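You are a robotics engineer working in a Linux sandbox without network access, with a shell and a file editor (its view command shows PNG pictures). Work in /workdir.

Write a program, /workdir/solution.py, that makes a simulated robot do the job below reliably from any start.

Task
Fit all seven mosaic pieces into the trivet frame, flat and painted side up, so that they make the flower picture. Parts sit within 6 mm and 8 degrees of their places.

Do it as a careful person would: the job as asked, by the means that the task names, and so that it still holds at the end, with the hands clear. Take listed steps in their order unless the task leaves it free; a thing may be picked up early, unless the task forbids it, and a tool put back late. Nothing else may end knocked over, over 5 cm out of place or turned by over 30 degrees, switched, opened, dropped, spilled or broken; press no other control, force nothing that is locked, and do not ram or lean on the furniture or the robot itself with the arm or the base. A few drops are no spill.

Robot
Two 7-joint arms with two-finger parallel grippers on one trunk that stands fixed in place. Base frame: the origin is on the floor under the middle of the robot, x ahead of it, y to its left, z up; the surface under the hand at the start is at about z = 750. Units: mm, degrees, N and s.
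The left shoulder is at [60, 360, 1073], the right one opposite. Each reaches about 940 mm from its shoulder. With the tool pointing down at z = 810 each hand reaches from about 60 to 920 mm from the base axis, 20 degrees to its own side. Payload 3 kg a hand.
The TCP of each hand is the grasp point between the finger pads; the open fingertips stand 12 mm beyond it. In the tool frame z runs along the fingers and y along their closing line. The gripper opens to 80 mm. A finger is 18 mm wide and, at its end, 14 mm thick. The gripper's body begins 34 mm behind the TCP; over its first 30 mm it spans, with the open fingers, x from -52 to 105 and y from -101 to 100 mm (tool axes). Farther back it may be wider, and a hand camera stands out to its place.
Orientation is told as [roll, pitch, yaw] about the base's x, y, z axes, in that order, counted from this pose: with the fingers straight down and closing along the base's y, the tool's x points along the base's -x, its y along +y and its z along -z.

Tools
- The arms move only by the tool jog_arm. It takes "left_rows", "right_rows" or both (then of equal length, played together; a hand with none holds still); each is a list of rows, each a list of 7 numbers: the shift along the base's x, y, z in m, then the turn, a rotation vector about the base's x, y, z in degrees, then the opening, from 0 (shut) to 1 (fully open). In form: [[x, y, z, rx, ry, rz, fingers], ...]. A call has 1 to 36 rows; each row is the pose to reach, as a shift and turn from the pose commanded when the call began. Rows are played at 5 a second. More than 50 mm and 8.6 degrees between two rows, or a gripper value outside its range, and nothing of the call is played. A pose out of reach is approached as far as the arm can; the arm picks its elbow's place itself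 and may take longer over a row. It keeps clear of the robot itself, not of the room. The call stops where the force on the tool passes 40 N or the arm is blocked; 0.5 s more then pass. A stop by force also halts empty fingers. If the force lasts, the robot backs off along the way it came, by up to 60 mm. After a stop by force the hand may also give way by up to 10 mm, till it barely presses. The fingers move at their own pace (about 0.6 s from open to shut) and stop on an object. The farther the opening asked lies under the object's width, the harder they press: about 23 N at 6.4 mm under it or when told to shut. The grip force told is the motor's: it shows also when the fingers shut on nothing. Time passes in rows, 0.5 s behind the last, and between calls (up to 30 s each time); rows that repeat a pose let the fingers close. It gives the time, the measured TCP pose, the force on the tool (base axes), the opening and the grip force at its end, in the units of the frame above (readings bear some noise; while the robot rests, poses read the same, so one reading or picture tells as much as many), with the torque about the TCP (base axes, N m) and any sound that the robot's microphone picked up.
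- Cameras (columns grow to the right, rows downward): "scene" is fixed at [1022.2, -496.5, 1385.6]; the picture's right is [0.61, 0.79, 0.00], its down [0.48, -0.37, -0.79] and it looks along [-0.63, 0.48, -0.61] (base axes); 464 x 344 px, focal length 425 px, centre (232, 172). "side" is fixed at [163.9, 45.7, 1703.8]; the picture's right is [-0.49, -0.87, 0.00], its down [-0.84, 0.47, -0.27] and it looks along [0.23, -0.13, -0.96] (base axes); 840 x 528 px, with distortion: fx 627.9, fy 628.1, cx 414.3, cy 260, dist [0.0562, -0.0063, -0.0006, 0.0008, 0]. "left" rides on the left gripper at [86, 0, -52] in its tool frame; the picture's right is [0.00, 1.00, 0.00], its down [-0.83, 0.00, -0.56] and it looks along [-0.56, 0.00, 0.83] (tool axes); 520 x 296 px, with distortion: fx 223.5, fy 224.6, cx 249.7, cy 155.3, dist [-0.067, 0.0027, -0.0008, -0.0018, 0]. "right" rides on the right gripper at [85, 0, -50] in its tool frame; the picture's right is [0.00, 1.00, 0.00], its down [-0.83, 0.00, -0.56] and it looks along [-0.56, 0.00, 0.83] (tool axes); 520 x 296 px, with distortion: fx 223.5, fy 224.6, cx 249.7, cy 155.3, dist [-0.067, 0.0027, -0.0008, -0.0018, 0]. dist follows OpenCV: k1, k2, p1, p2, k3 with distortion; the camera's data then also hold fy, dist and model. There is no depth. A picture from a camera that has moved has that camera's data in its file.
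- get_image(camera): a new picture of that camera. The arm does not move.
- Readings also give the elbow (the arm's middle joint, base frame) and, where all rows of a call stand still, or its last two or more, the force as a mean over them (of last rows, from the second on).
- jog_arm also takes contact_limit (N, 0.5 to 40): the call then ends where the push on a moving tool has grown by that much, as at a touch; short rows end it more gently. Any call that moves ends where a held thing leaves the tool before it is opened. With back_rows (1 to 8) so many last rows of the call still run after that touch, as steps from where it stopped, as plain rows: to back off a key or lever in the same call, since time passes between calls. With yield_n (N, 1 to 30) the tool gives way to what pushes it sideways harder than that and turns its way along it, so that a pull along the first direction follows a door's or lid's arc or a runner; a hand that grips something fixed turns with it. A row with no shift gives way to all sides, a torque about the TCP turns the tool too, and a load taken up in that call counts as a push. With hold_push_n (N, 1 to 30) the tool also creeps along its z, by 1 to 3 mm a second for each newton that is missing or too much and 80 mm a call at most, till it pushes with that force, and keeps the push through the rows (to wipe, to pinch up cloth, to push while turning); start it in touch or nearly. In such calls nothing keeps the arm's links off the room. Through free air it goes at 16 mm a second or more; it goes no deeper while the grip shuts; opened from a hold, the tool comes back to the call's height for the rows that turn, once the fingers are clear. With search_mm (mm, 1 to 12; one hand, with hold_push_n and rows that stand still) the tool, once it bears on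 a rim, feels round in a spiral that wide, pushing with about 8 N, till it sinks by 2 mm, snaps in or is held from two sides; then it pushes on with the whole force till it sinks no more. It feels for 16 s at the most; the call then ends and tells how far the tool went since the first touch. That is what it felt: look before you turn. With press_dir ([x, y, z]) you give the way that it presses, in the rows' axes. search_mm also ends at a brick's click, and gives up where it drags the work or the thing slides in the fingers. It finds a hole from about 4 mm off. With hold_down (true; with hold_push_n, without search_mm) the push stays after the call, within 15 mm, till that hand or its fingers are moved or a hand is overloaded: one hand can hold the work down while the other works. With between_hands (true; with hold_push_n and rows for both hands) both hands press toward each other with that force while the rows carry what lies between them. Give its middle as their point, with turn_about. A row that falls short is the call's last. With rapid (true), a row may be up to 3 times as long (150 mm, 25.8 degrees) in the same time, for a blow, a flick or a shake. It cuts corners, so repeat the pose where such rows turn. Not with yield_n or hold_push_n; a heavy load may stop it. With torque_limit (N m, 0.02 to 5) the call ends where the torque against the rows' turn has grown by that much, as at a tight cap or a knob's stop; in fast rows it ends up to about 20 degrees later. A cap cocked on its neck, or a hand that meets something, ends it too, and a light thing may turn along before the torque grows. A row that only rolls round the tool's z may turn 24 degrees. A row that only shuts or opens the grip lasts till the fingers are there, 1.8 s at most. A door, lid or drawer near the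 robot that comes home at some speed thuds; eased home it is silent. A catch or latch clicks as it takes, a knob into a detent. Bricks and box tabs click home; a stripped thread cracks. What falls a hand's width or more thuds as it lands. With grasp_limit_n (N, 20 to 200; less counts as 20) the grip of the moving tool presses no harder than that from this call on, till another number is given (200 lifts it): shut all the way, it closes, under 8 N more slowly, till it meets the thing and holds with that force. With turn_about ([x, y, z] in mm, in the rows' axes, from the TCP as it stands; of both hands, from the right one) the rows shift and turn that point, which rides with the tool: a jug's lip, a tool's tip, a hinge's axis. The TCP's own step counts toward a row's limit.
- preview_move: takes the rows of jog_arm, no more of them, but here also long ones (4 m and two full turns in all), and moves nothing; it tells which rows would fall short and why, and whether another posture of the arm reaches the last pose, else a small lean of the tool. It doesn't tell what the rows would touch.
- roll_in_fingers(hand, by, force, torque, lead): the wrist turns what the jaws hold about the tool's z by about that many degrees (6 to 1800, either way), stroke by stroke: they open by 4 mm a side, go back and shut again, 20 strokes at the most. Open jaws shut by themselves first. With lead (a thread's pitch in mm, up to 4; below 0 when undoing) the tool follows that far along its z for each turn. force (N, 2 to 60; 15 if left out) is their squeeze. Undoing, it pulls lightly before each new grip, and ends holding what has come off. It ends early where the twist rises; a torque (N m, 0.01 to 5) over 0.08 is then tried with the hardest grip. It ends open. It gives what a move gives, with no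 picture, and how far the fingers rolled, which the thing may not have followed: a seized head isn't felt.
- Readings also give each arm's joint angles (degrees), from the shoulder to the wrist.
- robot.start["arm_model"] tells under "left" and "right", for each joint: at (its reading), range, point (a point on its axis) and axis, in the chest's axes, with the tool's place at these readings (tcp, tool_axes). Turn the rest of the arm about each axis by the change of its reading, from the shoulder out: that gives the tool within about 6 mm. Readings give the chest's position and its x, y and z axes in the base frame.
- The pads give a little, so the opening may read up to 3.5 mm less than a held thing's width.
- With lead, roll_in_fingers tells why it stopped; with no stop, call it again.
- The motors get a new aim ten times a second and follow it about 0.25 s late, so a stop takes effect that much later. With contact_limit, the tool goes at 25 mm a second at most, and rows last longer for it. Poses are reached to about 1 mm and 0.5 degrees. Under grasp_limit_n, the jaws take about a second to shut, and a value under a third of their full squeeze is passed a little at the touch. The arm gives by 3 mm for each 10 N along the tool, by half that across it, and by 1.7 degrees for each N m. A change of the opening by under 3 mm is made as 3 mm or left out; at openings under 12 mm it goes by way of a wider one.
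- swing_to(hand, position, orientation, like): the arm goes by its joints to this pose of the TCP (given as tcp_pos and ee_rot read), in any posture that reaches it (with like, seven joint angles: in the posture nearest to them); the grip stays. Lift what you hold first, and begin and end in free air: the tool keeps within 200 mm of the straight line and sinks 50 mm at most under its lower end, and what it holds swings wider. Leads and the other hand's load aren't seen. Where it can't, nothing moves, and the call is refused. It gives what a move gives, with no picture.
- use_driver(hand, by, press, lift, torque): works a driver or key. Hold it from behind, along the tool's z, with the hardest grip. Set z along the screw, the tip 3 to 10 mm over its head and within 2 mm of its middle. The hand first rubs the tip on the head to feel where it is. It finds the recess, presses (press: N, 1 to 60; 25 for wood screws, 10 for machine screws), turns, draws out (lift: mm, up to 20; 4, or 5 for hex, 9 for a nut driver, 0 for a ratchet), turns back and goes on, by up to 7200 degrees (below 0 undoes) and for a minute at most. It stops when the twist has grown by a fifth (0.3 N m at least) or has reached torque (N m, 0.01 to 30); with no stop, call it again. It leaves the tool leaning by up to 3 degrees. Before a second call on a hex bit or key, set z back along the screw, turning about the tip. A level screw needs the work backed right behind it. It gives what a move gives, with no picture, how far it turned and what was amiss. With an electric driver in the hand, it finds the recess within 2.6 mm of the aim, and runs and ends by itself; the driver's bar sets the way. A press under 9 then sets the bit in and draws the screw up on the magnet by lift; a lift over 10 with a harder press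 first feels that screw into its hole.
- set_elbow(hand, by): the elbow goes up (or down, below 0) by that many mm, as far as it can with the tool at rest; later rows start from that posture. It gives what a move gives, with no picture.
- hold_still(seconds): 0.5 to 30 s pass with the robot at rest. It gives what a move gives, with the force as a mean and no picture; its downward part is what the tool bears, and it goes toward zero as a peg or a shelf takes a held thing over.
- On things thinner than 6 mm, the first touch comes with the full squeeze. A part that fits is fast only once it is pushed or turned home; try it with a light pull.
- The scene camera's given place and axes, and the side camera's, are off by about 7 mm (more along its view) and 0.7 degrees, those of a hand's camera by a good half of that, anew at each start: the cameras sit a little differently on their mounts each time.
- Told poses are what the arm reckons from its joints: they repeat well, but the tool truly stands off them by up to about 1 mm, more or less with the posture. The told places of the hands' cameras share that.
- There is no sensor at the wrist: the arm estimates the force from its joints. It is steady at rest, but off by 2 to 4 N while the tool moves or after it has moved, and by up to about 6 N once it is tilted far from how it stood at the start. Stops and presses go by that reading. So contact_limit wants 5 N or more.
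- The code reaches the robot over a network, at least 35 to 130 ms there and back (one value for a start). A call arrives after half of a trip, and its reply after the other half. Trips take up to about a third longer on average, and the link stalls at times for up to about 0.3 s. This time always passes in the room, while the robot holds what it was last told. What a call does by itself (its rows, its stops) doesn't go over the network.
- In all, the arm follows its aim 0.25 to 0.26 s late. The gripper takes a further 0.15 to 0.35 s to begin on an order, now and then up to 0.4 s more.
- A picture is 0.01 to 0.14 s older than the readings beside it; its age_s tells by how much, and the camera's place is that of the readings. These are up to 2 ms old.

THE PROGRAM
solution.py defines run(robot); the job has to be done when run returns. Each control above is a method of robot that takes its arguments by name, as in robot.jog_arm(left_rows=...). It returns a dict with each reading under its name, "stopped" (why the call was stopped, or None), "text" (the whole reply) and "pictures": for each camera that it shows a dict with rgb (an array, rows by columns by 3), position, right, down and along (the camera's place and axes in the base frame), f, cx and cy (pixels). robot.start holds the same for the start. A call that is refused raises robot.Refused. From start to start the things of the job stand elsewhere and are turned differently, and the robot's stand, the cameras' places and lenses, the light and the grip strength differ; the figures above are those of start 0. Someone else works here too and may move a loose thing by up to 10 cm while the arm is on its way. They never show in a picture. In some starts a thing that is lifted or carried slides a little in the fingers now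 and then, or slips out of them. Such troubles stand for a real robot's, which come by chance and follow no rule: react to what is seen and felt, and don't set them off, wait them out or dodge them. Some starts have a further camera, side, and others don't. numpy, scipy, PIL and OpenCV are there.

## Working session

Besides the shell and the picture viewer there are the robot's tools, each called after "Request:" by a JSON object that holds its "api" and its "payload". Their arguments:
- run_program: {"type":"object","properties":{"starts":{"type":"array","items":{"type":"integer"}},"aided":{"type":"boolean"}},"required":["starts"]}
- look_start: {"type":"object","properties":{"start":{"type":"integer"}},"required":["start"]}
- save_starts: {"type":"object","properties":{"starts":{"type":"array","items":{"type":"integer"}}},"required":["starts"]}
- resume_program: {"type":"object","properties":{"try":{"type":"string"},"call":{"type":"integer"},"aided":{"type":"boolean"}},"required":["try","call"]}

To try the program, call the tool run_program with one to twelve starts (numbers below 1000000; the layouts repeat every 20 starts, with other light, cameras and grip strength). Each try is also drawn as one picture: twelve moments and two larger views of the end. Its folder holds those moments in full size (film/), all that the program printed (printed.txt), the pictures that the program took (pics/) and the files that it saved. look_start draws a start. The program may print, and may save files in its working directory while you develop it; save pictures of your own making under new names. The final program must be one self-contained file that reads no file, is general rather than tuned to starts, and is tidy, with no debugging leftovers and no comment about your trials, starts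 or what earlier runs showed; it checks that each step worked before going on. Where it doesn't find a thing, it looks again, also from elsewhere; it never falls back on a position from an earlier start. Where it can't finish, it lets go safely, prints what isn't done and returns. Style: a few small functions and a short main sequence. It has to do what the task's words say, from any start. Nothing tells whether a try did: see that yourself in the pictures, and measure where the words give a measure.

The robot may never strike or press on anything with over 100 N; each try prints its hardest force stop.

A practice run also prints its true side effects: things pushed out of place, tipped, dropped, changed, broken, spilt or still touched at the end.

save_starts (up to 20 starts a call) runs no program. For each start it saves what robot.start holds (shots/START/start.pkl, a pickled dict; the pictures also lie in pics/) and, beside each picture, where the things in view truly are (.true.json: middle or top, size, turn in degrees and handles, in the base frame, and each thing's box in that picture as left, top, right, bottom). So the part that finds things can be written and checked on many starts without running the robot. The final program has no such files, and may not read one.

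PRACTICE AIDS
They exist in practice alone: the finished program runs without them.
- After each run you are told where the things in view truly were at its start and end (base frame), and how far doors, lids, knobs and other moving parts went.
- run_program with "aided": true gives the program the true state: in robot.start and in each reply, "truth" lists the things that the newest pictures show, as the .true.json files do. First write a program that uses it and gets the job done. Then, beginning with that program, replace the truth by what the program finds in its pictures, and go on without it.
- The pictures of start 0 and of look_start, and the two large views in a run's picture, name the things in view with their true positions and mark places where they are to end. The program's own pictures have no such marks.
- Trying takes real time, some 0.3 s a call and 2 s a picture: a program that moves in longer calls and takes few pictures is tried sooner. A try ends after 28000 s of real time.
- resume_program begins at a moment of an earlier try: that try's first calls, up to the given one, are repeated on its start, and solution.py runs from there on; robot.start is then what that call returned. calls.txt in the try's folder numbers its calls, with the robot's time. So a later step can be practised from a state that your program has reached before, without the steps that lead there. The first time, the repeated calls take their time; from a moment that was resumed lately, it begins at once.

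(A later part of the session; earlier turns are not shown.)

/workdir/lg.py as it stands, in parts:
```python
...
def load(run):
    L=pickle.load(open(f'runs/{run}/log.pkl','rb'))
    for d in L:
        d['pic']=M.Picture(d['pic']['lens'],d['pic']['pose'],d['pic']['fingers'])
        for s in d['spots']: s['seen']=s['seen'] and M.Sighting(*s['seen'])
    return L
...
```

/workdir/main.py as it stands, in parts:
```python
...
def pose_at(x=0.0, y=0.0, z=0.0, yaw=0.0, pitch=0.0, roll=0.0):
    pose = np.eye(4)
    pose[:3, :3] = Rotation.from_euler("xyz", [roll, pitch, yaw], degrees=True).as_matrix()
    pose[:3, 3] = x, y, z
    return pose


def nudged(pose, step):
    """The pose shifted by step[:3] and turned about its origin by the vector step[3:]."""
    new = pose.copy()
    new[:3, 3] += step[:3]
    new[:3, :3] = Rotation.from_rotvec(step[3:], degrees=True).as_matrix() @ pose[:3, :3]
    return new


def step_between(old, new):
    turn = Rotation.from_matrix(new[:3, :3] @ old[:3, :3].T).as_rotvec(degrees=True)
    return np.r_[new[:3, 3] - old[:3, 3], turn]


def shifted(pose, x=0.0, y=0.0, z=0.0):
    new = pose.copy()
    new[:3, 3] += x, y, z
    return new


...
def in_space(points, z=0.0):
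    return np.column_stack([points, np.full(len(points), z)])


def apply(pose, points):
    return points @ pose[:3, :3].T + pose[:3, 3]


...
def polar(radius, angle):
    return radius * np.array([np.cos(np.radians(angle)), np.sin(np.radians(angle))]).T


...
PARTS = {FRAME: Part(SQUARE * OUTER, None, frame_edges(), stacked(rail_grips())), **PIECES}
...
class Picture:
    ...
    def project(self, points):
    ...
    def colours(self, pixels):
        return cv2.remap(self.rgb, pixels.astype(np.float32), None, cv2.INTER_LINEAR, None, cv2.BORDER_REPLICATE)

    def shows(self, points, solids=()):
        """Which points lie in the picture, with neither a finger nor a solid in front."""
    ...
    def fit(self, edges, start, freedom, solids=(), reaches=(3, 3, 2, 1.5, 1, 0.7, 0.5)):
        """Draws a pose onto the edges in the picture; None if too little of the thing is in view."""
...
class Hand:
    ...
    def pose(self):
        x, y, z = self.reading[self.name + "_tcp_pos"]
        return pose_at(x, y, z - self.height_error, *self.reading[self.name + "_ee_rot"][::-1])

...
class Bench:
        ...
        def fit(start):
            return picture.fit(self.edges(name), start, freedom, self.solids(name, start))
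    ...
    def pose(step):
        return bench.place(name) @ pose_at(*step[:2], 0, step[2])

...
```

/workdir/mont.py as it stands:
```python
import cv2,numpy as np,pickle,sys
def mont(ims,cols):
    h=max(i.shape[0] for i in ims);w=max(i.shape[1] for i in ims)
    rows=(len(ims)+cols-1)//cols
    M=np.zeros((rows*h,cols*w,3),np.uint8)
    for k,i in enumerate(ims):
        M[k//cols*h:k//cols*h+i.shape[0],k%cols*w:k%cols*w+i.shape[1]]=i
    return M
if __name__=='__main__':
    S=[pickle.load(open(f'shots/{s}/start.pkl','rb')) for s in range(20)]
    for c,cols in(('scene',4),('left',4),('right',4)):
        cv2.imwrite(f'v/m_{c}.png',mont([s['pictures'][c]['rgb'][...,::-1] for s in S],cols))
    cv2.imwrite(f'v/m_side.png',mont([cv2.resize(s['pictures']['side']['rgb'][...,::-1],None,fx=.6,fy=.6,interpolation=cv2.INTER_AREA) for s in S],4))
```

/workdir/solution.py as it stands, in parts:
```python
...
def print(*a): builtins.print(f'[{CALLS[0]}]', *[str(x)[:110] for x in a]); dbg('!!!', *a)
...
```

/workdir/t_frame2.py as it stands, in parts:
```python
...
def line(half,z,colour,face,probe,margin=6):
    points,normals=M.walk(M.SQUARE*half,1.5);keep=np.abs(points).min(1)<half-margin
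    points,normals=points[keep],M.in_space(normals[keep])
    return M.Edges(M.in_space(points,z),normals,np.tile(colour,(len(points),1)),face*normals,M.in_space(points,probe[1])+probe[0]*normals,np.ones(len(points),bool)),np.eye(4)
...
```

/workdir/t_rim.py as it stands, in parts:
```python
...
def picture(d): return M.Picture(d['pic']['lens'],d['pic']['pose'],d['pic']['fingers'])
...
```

View /workdir/v/a.png

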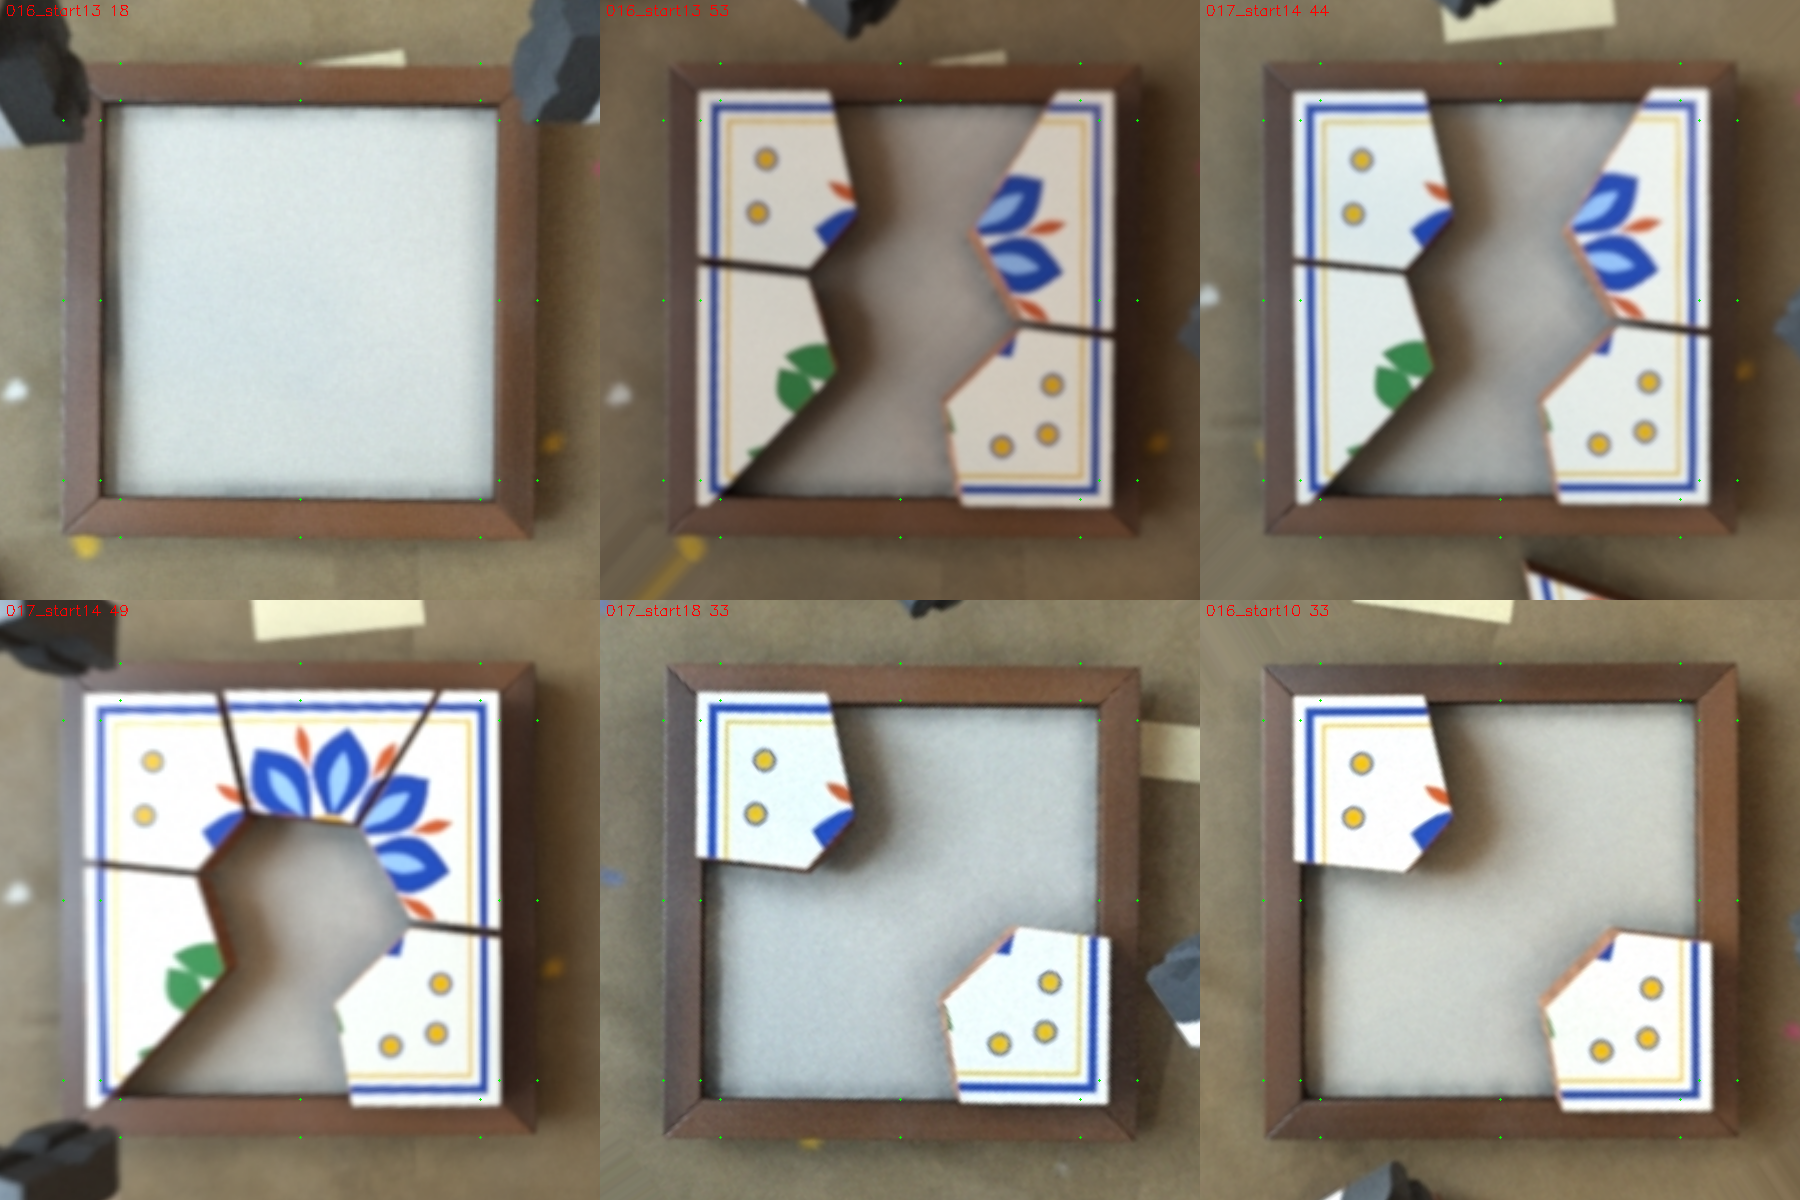

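```bash
cd /workdir; cat > t_rim2.py <<'EOF'
from t_rim import *
from itertools import product
from scipy.ndimage import gaussian_filter1d
D=pickle.load(open('v/rims.pkl','rb'))
across=np.linspace(-10,10,101)
strip=M.in_space(np.stack(np.meshgrid(across,np.linspace(-9,9,13)),-1).reshape(-1,2))
def profiles(d,frame):
    p=d.setdefault('P',picture(d));out=[]
    for side,along in product(range(4),range(-50,51,20)):
        pts=M.apply(frame@M.pose_at(yaw=90*side)@M.pose_at(79,along),strip)
        if p.shows(pts[50::101]+(0,0,.5),d['solids']).all(): out.append((side,along,p.colours(p.project(pts).reshape(13,101,2)).mean(0)))
    return out
shifts=np.linspace(-6,6,61);steps=np.stack(np.meshgrid(shifts,shifts,shifts[::2]/3),-1).reshape(-1,3)
def vote(prof,frame,f):
    votes=np.zeros((4,len(steps)))
    for side,along,c in prof: votes[side]+=np.interp(steps@(*M.polar(1,90*side),-np.radians(along)),across,f(c))
    b=votes.sum(0).argmax();x,y,w=steps[b];return frame@M.pose_at(x,y,0,w),votes[:,b]
def old(c):
    s=np.gradient(c,axis=0);s=np.sqrt(norm(4*s-3*s.mean(1,keepdims=True),axis=1));return s-np.median(s)
def red(sig=0,cap=None,power=1,off=0,log=True,lum=0):
    def f(c):
        r=np.log((c[:,0]+off)/(c[:,1]+off))*100 if log else c[:,0]-1.12*c[:,1]
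        if lum: r=r-lum*100*np.log(c[:,1]+off)
        s=-np.gradient(gaussian_filter1d(r,sig,mode='nearest') if sig else r)*5
        if cap: s=cap*np.tanh(s/cap)
        return np.sign(s)*abs(s)**power
    return f
rng=np.random.default_rng(0)
for d in D:
    d['start']=M.nudged(d['truth'],np.r_[rng.uniform(-2,2,2),0,0,0,rng.uniform(-.7,.7)]);d['prof']=profiles(d,d['start'])
    same=[o for e in D if (e['run'],e['hand'])==(d['run'],d['hand']) and norm(e['pic']['pose'][:3,:3]-d['pic']['pose'][:3,:3])<.1 for o in e['offs']]
    d['off']=np.mean(same,0) if len(same)>2 else np.full(2,np.nan)
def ev(label,f=None,get=None,verbose=False):
    E=[];C=[]
    for d in D:
        q,c=get(d) if get else vote(d['prof'],d['start'],f)
        e=M.step_between(d['truth'],q)[[0,1,5]];E.append(np.r_[e[:2]-d['off'],e[2],norm(e[:2])]);C.append(c)
        if verbose and (norm(E[-1][:2])>1.2 or E[-1][3]>2): print('   ',d['run'],d['k'],len(d['laid']),E[-1],c)
    E=np.array(E);n=norm(E[:,:2],axis=1)
    print(f'{label:26} bias',np.nanmean(E[:,:3],0),'std',np.nanstd(E[:,:3],0),'p90/max',np.nanpercentile(n,[90,100]),'rawmax',E[:,3].max().round(1),'clar',np.percentile(np.min(C,1),[0,5,50]))
if __name__=='__main__':
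    ev('joint',get=lambda d:(d['joint'][0] if d['joint'] else d['before'],[0]))
    ev('old',old)
    for sig in (0,3,6):
        ev(f'red sig{sig}',red(sig));ev(f'red sig{sig} sqrt',red(sig,power=.5))
    ev('lin',red(3,log=False));ev('lin sqrt',red(3,log=False,power=.5))
    for lum in (.1,.3): ev(f'lum{lum}',red(3,lum=lum));ev(f'lum{lum} sqrt',red(3,lum=lum,power=.5))
EOF
python t_rim2.py 2>&1 | grep -v Warn
```

```text
joint                      bias [ 0.04 -0.42 -0.05] std [0.37 0.87 0.53] p90/max [1.3  5.09] rawmax 5.6 clar [0. 0. 0.]
old                        bias [ 0.09 -0.11 -0.02] std [0.46 2.12 0.59] p90/max [1.37 8.45] rawmax 8.0 clar [-1.33  0.46  2.81]
red sig0                   bias [-0.06 -1.14 -0.12] std [0.32 0.78 0.56] p90/max [1.87 5.33] rawmax 6.3 clar [-2.86  0.45  5.05]
red sig0 sqrt              bias [-0.07 -1.17 -0.18] std [0.32 0.6  0.58] p90/max [1.89 2.41] rawmax 6.9 clar [-3.07  1.45  4.88]
red sig3                   bias [-0.06 -1.2  -0.13] std [0.33 0.84 0.54] p90/max [1.9  5.69] rawmax 6.9 clar [-2.68  0.2   4.1 ]
red sig3 sqrt              bias [-0.05 -1.5  -0.18] std [0.39 1.22 0.55] p90/max [2.13 6.55] rawmax 7.5 clar [-2.98  0.77  4.38]
red sig6                   bias [-0.02 -1.42 -0.16] std [0.41 1.61 0.54] p90/max [2.46 6.7 ] rawmax 7.5 clar [-1.71 -0.04  2.91]
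red sig6 sqrt              bias [-0.01 -1.71 -0.27] std [0.4  1.31 0.57] p90/max [2.59 6.7 ] rawmax 7.1 clar [-0.54  0.45  3.69]
lin                        bias [ 0.01 -0.74 -0.09] std [0.33 0.88 0.54] p90/max [1.79 4.17] rawmax 5.1 clar [-2.63 -2.13  2.25]
lin sqrt                   bias [ 0.04 -0.83 -0.14] std [0.35 1.1  0.55] p90/max [1.65 6.12] rawmax 5.7 clar [-3.42 -2.44  2.77]
lum0.1                     bias [-0.06 -1.26 -0.12] std [0.32 0.82 0.54] p90/max [1.96 5.69] rawmax 6.6 clar [-2.91  0.5   5.92]
lum0.1 sqrt                bias [-0.06 -1.38 -0.19] std [0.33 0.69 0.56] p90/max [2.15 3.83] rawmax 3.4 clar [0.1  2.42 5.67]
lum0.3                     bias [-0.07 -1.35 -0.13] std [0.33 0.84 0.54] p90/max [2.07 6.08] rawmax 4.9 clar [-3.25  1.4   9.  ]
lum0.3 sqrt                bias [-0.06 -1.32 -0.18] std [0.33 0.95 0.54] p90/max [2.33 4.57] rawmax 5.5 clar [1.39 3.95 7.43]
```

```bash
cd /workdir; cat > t_rim3.py <<'EOF'
from t_rim2 import *
ac=np.linspace(-22,12,171);st=M.in_space(np.stack(np.meshgrid(ac,np.linspace(-6,6,13)),-1).reshape(-1,2))
sel=[d for d in D if not np.isnan(d['off'][0]) and len(d['laid']) in (2,3)][::2][:6]
rows=[]
for d in sel:
    T=M.shifted(d['truth'],*d['off']);row=[];eye=M.apply(inv(T),d['pic']['pose'][None,:3,3])[0]
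    for side,along in ((0,25),(2,-25),(1,0),(3,-20)):
        p=d['P'];c=p.colours(p.project(M.apply(T@M.pose_at(yaw=90*side)@M.pose_at(79,along),st)).reshape(13,171,2)).mean(0)
        im=np.full((230,430,3),255,np.uint8)
        for x in (0,-12.5): cv2.line(im,(int((x+22)*12.5),0),(int((x+22)*12.5),229),(200,200,200),1)
        for k,col in enumerate(((0,0,255),(0,160,0),(255,0,0))): cv2.polylines(im,[np.column_stack([(ac+22)*12.5,225-c[:,k]*1.2]).astype(np.int32)],False,col,1)
        cv2.polylines(im,[np.column_stack([(ac+22)*12.5,215-400*np.log(c[:,0]/c[:,1])]).astype(np.int32)],False,(0,0,0),1)
        cv2.putText(im,f"{d['run']} {d['k']} side{side} eye{eye[:2].round()}",(5,12),0,.4,(0,0,0),1);row.append(im)
    rows+=row
cv2.imwrite('v/a.png',mont(rows,4))
EOF
python t_rim3.py 2>&1 | grep -v Warn
```

```text
(no output)
```

View /workdir/v/a.png

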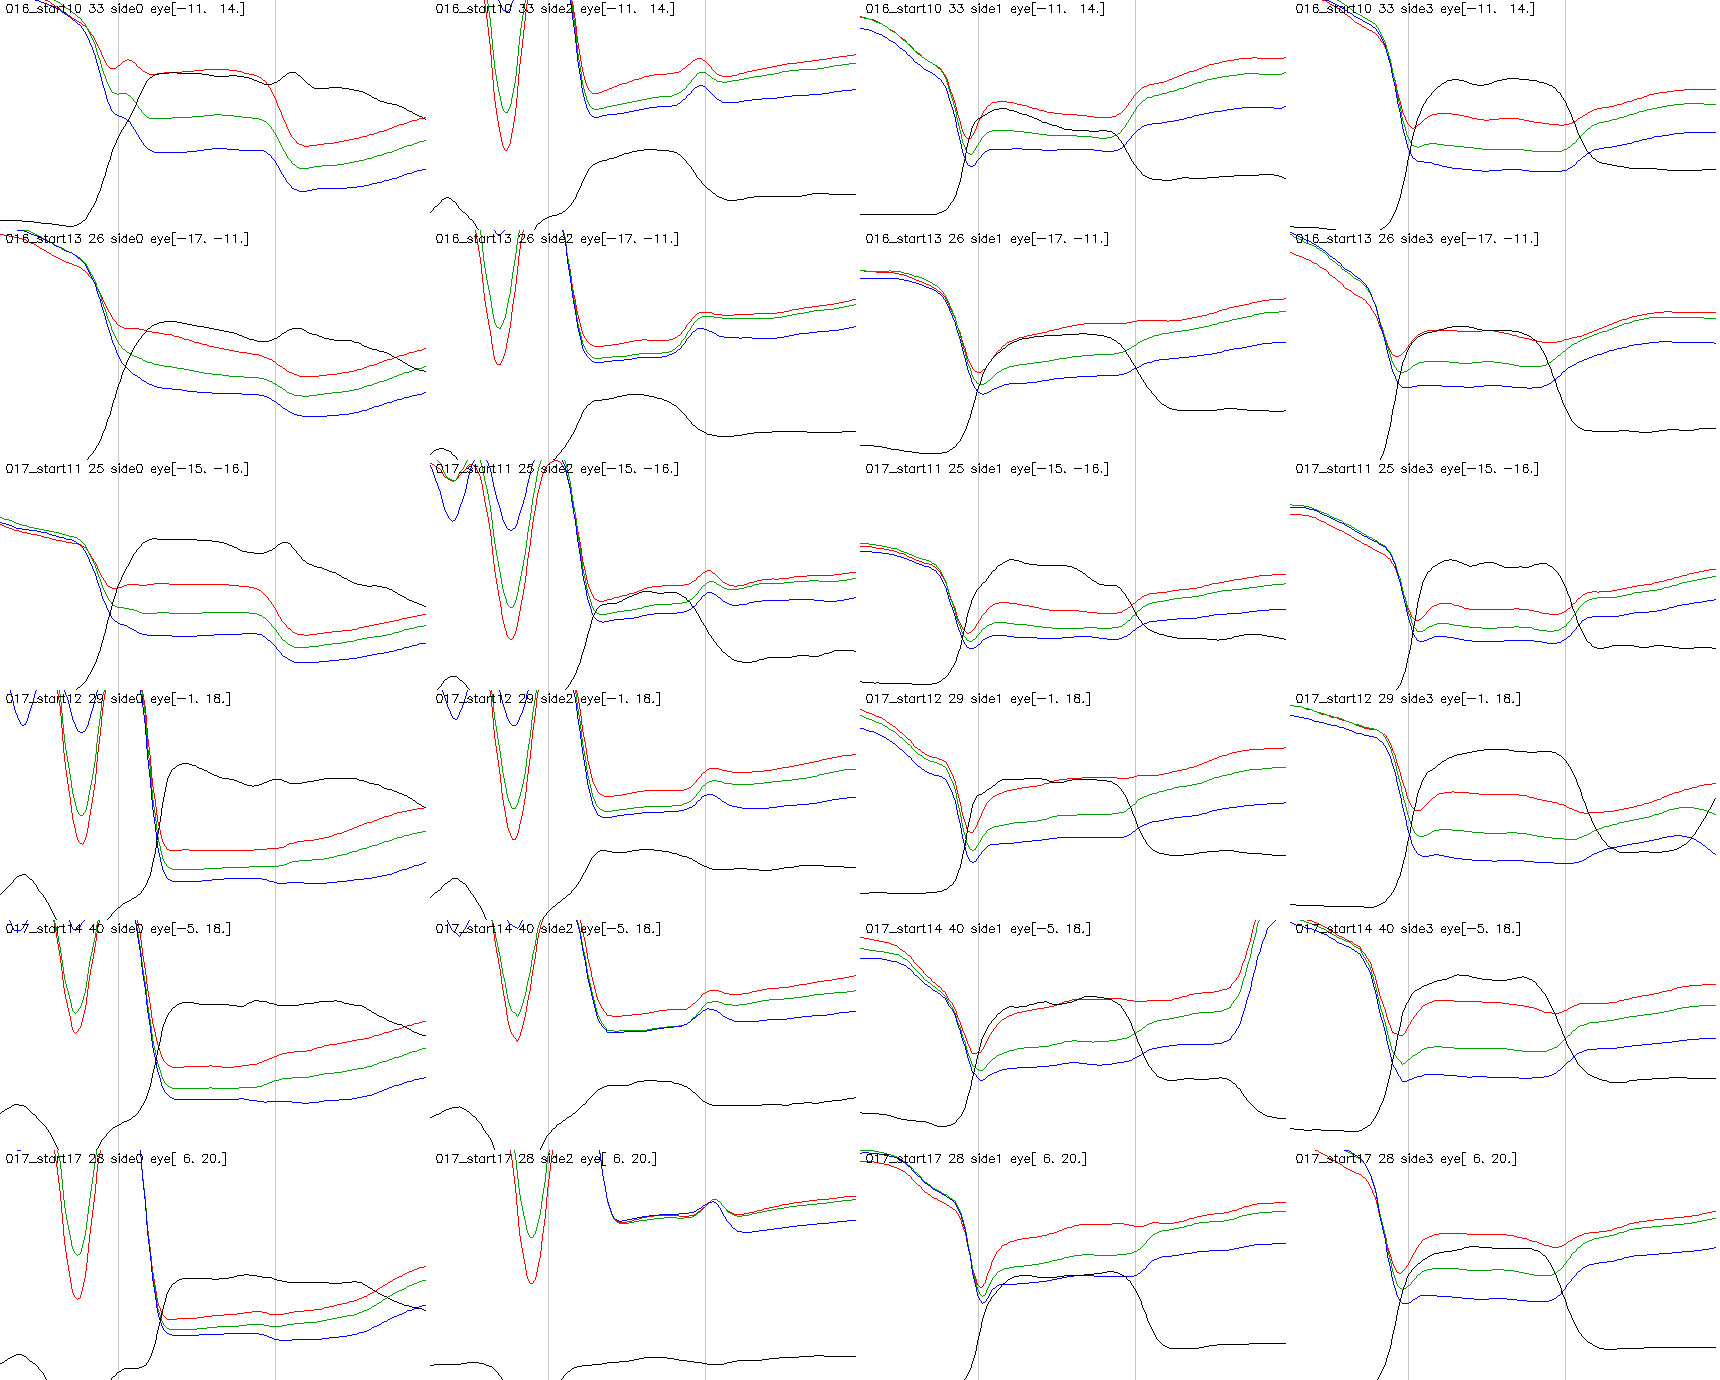

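```bash
cd /workdir; cat > t_rim4.py <<'EOF'
from t_rim2 import *
E=M.PARTS[M.FRAME].edges
for d in D:
    if len(d['laid'])>5: continue
    s=d['P'].fit(E,d['start'],M.FLAT,d['solids'])
    r=vote(d['prof'],d['start'],old)[0]
    f=lambda q:(M.step_between(d['truth'],q)[[0,1,5]]-np.r_[np.nan_to_num(d['off']),0]).round(1)
    print(d['run'],d['k'],len(d['laid']),'off',d['off'].round(1),'floor',s and (f(s.pose),round(s.pose[2,3]-762,1),round(s.score,2),len(s.points)),'rim',f(r))
EOF
python t_rim4.py 2>&1 | grep -v Warn | sed 's/np.float64//g; s/array//g'
```

```text
016_start10 24 0 off [0.2 0.5] floor (([ 0.4, -0. ,  0.7]), (-0.0), (1.0), 323) rim [ 0.5 -0.3  0.6]
016_start10 25 0 off [nan nan] floor (([-0.1,  0.5,  0.2]), (0.3), (1.0), 322) rim [0.3 0.8 0.2]
016_start10 29 1 off [0.2 0.5] floor (([-0.4,  0.4,  0.3]), (0.1), (1.0), 265) rim [-0.1 -0.1  0.1]
016_start10 33 2 off [0.2 0.5] floor (([-0.5, -0.7,  0.4]), (0.0), (0.99), 204) rim [-0.4 -0.9  0.1]
016_start10 37 3 off [0.3 0.1] floor (([ 1.2, -4.7, -0.6]), (0.5), (0.94), 137) rim [-0.   0.2 -0.6]
016_start10 41 4 off [0.3 0.1] floor (([-1.2,  3.6, -0.4]), (0.3), (0.9), 88) rim [-0.2  0.2 -0.7]
016_start10 45 5 off [0.2 0.5] floor None rim [-0.1  0.3  0.4]
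016_start13 18 0 off [-0.1  0. ] floor (([-0.2, -0. , -0.5]), (-0.7), (1.0), 323) rim [-0.2  0.6 -0.7]
016_start13 22 1 off [ 0.1 -0.6] floor (([-0.4, -0.6, -0.4]), (-0.9), (0.96), 255) rim [-0.3 -0.  -0.8]
016_start13 26 2 off [ 0.1 -0.6] floor (([ 0.5, -0.9, -0.4]), (-0.5), (0.94), 192) rim [ 0.3 -0.9 -0.4]
016_start13 30 3 off [-0.7  0.1] floor (([ 0.2, -1.1, -0.5]), (-0.7), (0.96), 144) rim [ 0.2 -0.4 -0.6]
016_start13 34 4 off [-0.1  0. ] floor (([ 1. ,  3.7, -0.8]), (-0.4), (0.96), 93) rim [ 0.4 -1.2 -0.6]
016_start13 41 4 off [-0.1  0. ] floor (([ 0.5, -3.9, -0.8]), (-0.4), (0.99), 96) rim [ 0.5 -0.5 -0.8]
016_start13 47 4 off [-0.5 -0.4] floor (([ 0.7,  1.9, -0.2]), (-0.3), (0.9), 88) rim [ 0.5 -1.2 -0.1]
016_start13 53 4 off [-0.5 -0.4] floor (([ 0.7,  1.4, -0.2]), (-0.4), (0.9), 88) rim [ 0.9  7.6 -0.4]
016_start13 57 4 off [-0.2 -0.1] floor (([-0.1, -4.5, -0.8]), (-0.4), (0.94), 91) rim [ 0.6  7.5 -0.8]
016_start13 61 5 off [-0.3 -0.3] floor None rim [-0.3 -1.5 -0.7]
017_start11 17 0 off [nan nan] floor (([-0.3,  0.9,  0.3]), (0.0), (1.0), 323) rim [-0.1  1.2  0.2]
017_start11 21 1 off [nan nan] floor (([-0.1,  0.7,  0.4]), (0.1), (0.99), 264) rim [-0.1  0.9  0.5]
017_start11 25 2 off [0.4 0.6] floor (([-0.4, -0.2,  0.5]), (0.1), (1.0), 205) rim [-0.4 -0.5  0.6]
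017_start11 29 3 off [0.4 0.6] floor (([-0.1, -0.3,  0.6]), (0.2), (0.98), 146) rim [-0.2 -0.6  0.7]
017_start11 33 4 off [0.4 0.6] floor (([-0.2,  3.2, -0.2]), (0.2), (0.98), 96) rim [-0.5 -0.1 -0.1]
017_start11 37 5 off [-0.1 -0.6] floor None rim [ 0.1  0.7 -0.4]
017_start12 17 0 off [nan nan] floor (([-1.2, -0.2, -0. ]), (-0.2), (1.0), 323) rim [-1.1 -0.2  0.2]
017_start12 21 1 off [-0.9 -0.1] floor (([3. , 0.6, 0.2]), (-0.2), (0.52), 137) rim [-0.6  0.   0.3]
017_start12 25 2 off [nan nan] floor (([ 0.2, -0.8,  1.5]), (0.1), (0.91), 188) rim [ 0.1 -0.9  1.4]
017_start12 29 3 off [0.3 0.3] floor (([-0.4, -0.7,  1.4]), (0.2), (0.97), 142) rim [-0.1 -1.1  1.6]
017_start12 33 4 off [-1.3 -0.8] floor (([-0.4,  3.4, -0.1]), (0.1), (0.88), 86) rim [ 0.6 -0.6 -0.1]
017_start12 37 5 off [-0.1  0.3] floor None rim [ 0.5 -0.7  1. ]
017_start14 18 0 off [nan nan] floor (([-2.1, -0.2, -0. ]), (-0.7), (0.54), 176) rim [ 1.5 -0.4 -0. ]
017_start14 19 0 off [-1.4 -0.3] floor (([-0.4, -0.4,  0.6]), (-0.2), (1.0), 322) rim [-0.4 -0.   0.6]
017_start14 23 1 off [nan nan] floor (([0.2, 0.2, 0.4]), (-0.6), (0.97), 260) rim [0.4 0.5 0.3]
017_start14 32 1 off [nan nan] floor (([-1.3, -0.4,  0.8]), (-0.8), (0.92), 245) rim [-1.2 -0.9  0.7]
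017_start14 36 2 off [-0.8  0. ] floor (([ 0.4, -0.2,  0.9]), (-0.4), (1.0), 205) rim [0.6 0.4 0.8]
017_start14 40 3 off [-0.8  0. ] floor (([ 0. , -0.1,  0.1]), (-0.6), (0.99), 145) rim [ 0.1 -0.3  0.1]
017_start14 44 4 off [0.8 0.6] floor (([-0.,  3.,  0.]), (-0.2), (0.93), 89) rim [-0.  -1.1  0.1]
017_start14 49 5 off [0.8 0.9] floor None rim [-0.1 -0.  -0. ]
017_start14 57 0 off [-1.4 -0.3] floor (([-0.1, -0.8,  0.3]), (-0.0), (0.99), 99) rim [-0.2 -0.   0.2]
017_start14 64 4 off [0.8 0.6] floor (([ 0.4, -1.6, -0.1]), (0.0), (0.99), 100) rim [ 0.3 -0.1  0.1]
017_start17 16 0 off [-1.3  1.3] floor (([-0.4,  0.1, -0.1]), (0.3), (1.0), 323) rim [-0.3 -0.1 -0.1]
017_start17 20 1 off [-0.5  0.3] floor (([-0. ,  0. ,  0.4]), (-0.1), (0.98), 260) rim [ 0.  -0.1  0.3]
017_start17 24 2 off [-0.5  0.3] floor (([-0.3, -0.7,  0.4]), (0.0), (0.97), 199) rim [-0.2 -0.7  0.2]
017_start17 28 3 off [-0.2  0.5] floor (([0.3, 0.5, 0.4]), (0.3), (0.97), 142) rim [0.4 1.  0.6]
017_start17 32 4 off [-0.5  0.2] floor (([-0.1,  3.6,  0.4]), (0.1), (0.94), 91) rim [ 0.5 -0.7  0.3]
017_start17 36 5 off [-0.4  0.5] floor None rim [ 0.4 -1.   0.5]
017_start18 19 0 off [-0.7 -0.9] floor (([-0.4, -0.4, -1.1]), (0.0), (1.0), 323) rim [-0.4 -0.5 -1.4]
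017_start18 25 0 off [0.1 0.5] floor (([-0.1, -0.5, -0.7]), (-0.1), (1.0), 323) rim [ 0.  -0.5 -0.2]
017_start18 29 1 off [nan nan] floor (([-0.5, -0.5, -0.4]), (-0.4), (1.0), 267) rim [-0.6 -0.2 -0.4]
017_start18 33 2 off [nan nan] floor (([-0.6, -0.7, -0.3]), (-0.3), (0.99), 203) rim [-0.5 -1.  -0.6]
017_start18 37 3 off [-0.4 -1.4] floor (([-0.2,  0.6, -0.5]), (0.0), (0.99), 146) rim [-0.   0.  -0.5]
017_start18 43 3 off [0.1 0.5] floor (([-0.1,  0.2, -0.2]), (0.1), (0.99), 145) rim [0.  0.3 0.3]
017_start18 49 3 off [0.1 0.5] floor (([-0.3,  0.1, -0.2]), (0.2), (0.99), 144) rim [-0.2  0.2  0.3]
017_start18 53 3 off [0.1 0.5] floor (([-0.4,  0.7, -0.2]), (-0.1), (0.99), 144) rim [-0.1  0.2 -0. ]
017_start18 57 4 off [-0.7 -0.9] floor (([ 0.5, -0.5, -1.1]), (-0.0), (0.89), 85) rim [ 0.4 -0.1 -1.2]
017_start18 61 5 off [-0.5 -0.2] floor None rim [-0.1 -0.1 -1.2]
017_start19 17 0 off [-0.6 -0.9] floor (([0.2, 0.6, 0.3]), (-0.3), (1.0), 321) rim [0.1 1.1 0.2]
017_start19 21 1 off [nan nan] floor (([-0.6,  0.5,  0.6]), (0.5), (1.0), 265) rim [-0.5  0.1  0.6]
017_start19 28 1 off [-0.6 -0.9] floor (([ 0.1, -0. , -0.1]), (-0.3), (1.0), 264) rim [ 0.   0.3 -0.3]
017_start19 32 2 off [-0.6 -0.9] floor (([ 0.2,  0.5, -0. ]), (-0.4), (0.99), 200) rim [ 0.   1.1 -0.3]
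017_start19 40 2 off [-0.6 -0.9] floor (([ 0.4,  0.5, -0.1]), (-0.3), (1.0), 201) rim [ 0.4  1.  -0.3]
017_start19 44 3 off [-0.8 -1.2] floor (([-0.5, -0.3, -0.1]), (-0.0), (0.95), 138) rim [-0.4 -0.6 -0.1]
017_start19 48 4 off [-0.1  0.9] floor (([0.4, 1.9, 0.8]), (0.7), (0.98), 95) rim [ 0.6 -0.4  0.7]
017_start19 52 4 off [-0.6 -0.9] floor (([-0.9, -2.9,  0.2]), (-0.1), (0.9), 89) rim [-0.7 -0.9  0.5]
017_start19 56 5 off [-0.7 -1. ] floor None rim [1.3 7.  1. ]
```

```bash
cd /workdir; grep -hE "pic[0-9]+ [a-z ]+ [01]\.[0-9]+/[01]\.[0-9]+ n[0-9]+ \[" runs/01[0-7]_*/dbg.txt | grep -v trivet | awk '{for(i=1;i<=NF;i++) if ($i ~ /^[01]\.[0-9]+\/[01]/) {split($i,a,"/"); n=substr($(i+1),2); if (a[1]+a[2]<1.5 || n<190) print; t++}} END{print t}' | cut -c1-140; grep -c NONE runs/01[67]_*/dbg.txt
```

```text
    pic40 leaves        0.66/0.53 n194 [ 3.9  7.8 -4.6 21.4 -5.4 -3.1] (618.8,-92.6,799.0 yaw 104.3 tilt 27.5)
    pic50 leaves        0.65/0.52 n191 [11.3  8.7 -9.4 16.8  3.8 -3.2] (626.8,-92.0,794.9 yaw 102.8 tilt 22.9)
    pic80 leaves        0.66/0.51 n195 [  5.6  13.2 -12.6   7.4   6.6  -8.3] (619.8,-88.0,792.2 yaw 97.5 tilt 20.8)
    pic95 leaves        0.64/0.58 n165 [ 11.   16.8  -5.5  16.6 -14.7   4.1] (627.0,-83.6,797.6 yaw 111.0 tilt 21.1)
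    pic52 stem          0.61/0.84 n158 [-1.   0.7  0.6 -0.1 -0.1 -0.5] (657.2,119.7,791.4 yaw -92.3 tilt 0.4)
    pic55 flower centre 0.80/0.55 n232 [-0.2 -1.2 -0.1 -0.3 -0.1  0.3] (703.4,99.5,790.6 yaw -91.4 tilt 0.1)
    pic38 flower centre 0.85/0.62 n243 [ 0.2 -0.7 -0.1 -0.2 -0.1  0.3] (691.6,174.7,790.5 yaw -94.5 tilt 0.2)
    pic151 three dots    0.71/0.69 n249 [  9.   -1.8 -10.1  -3.   -1.4  -1.3] (786.3,103.6,768.1 yaw 81.5 tilt 2.2)
    pic175 three dots    0.59/0.89 n192 [-0.9 -0.   0.4 -0.2  0.1 -0.1] (696.4,32.6,791.0 yaw -97.5 tilt 0.3)
    pic234 top petals    0.50/0.82 n137 [-0.6  2.9 -0.5  3.8 -0.2  1.7] (787.1,57.0,788.9 yaw -95.9 tilt 3.7)
    pic237 stem          0.68/0.80 n179 [-0.5  0.9  0.6  0.1  0.4 -1.3] (692.6,92.0,790.5 yaw -99.0 tilt 0.6)
    pic240 flower centre 0.81/0.57 n236 [ 0.2 -1.5  0.1  0.  -0.2  0.4] (739.3,67.1,790.8 yaw -97.3 tilt 0.4)
    pic50 flower centre 0.79/0.51 n218 [ 1.5 -2.1 -0.5 -0.3 -0.7 -1.5] (693.0,17.4,789.8 yaw -81.8 tilt 0.6)
    pic44 stem          0.50/0.84 n137 [-0.6  0.5  0.4  0.2  0.7 -3.7] (613.1,141.8,794.0 yaw -93.8 tilt 0.5)
    pic47 flower centre 0.82/0.60 n239 [ 1.3 -1.5 -0.8 -0.5  1.5  1. ] (660.5,121.5,790.5 yaw -91.9 tilt 1.5)
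    pic47 stem          0.41/0.83 n113 [ 0.2  0.8  0.5 -0.1  0.4 -2. ] (667.6,-4.4,790.4 yaw -78.3 tilt 0.2)
    pic63 stem          0.55/0.83 n146 [-0.8 -0.   1.6  0.2  0.5 -1.9] (596.8,120.7,791.3 yaw -95.9 tilt 0.6)
    pic67 flower centre 0.75/0.45 n214 [-0.3 -0.4  0.7  0.   0.3 -0.2] (642.7,102.1,790.7 yaw -93.9 tilt 0.3)
    pic39 stem          0.57/0.85 n158 [ 0.3  3.8  0.2  0.9 -0.1 -6.4] (659.9,-0.4,790.2 yaw -100.2 tilt 0.9)
    pic43 flower centre 0.80/0.50 n234 [-0.1 -0.4  0.1  0.1  0.2  0.2] (705.8,-23.9,789.9 yaw -93.3 tilt 0.2)
    pic43 flower centre 0.80/0.50 n220 [-1.4  0.1 -0.4 -0.5 -1.1 -1.7] (599.3,-50.4,789.1 yaw -78.0 tilt 1.1)
    pic38 stem          0.42/0.82 n115 [-0.2  0.5  1.   0.2 -0.  -1.8] (583.5,131.1,790.5 yaw -85.7 tilt 0.1)
    pic42 flower centre 0.81/0.50 n232 [ 0.7  1.4  0.5  0.   0.1 -0.4] (632.1,121.2,790.5 yaw -84.1 tilt 0.1)
    pic63 flower centre 0.80/0.48 n225 [ 0.3  1.5  0.4  0.2  0.2 -0. ] (623.7,-0.3,789.9 yaw -97.1 tilt 0.6)
959
runs/016_start10/dbg.txt:0
runs/016_start13/dbg.txt:0
runs/017_start11/dbg.txt:0
runs/017_start12/dbg.txt:0
runs/017_start14/dbg.txt:1
runs/017_start17/dbg.txt:0
runs/017_start18/dbg.txt:1
runs/017_start19/dbg.txt:1
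```

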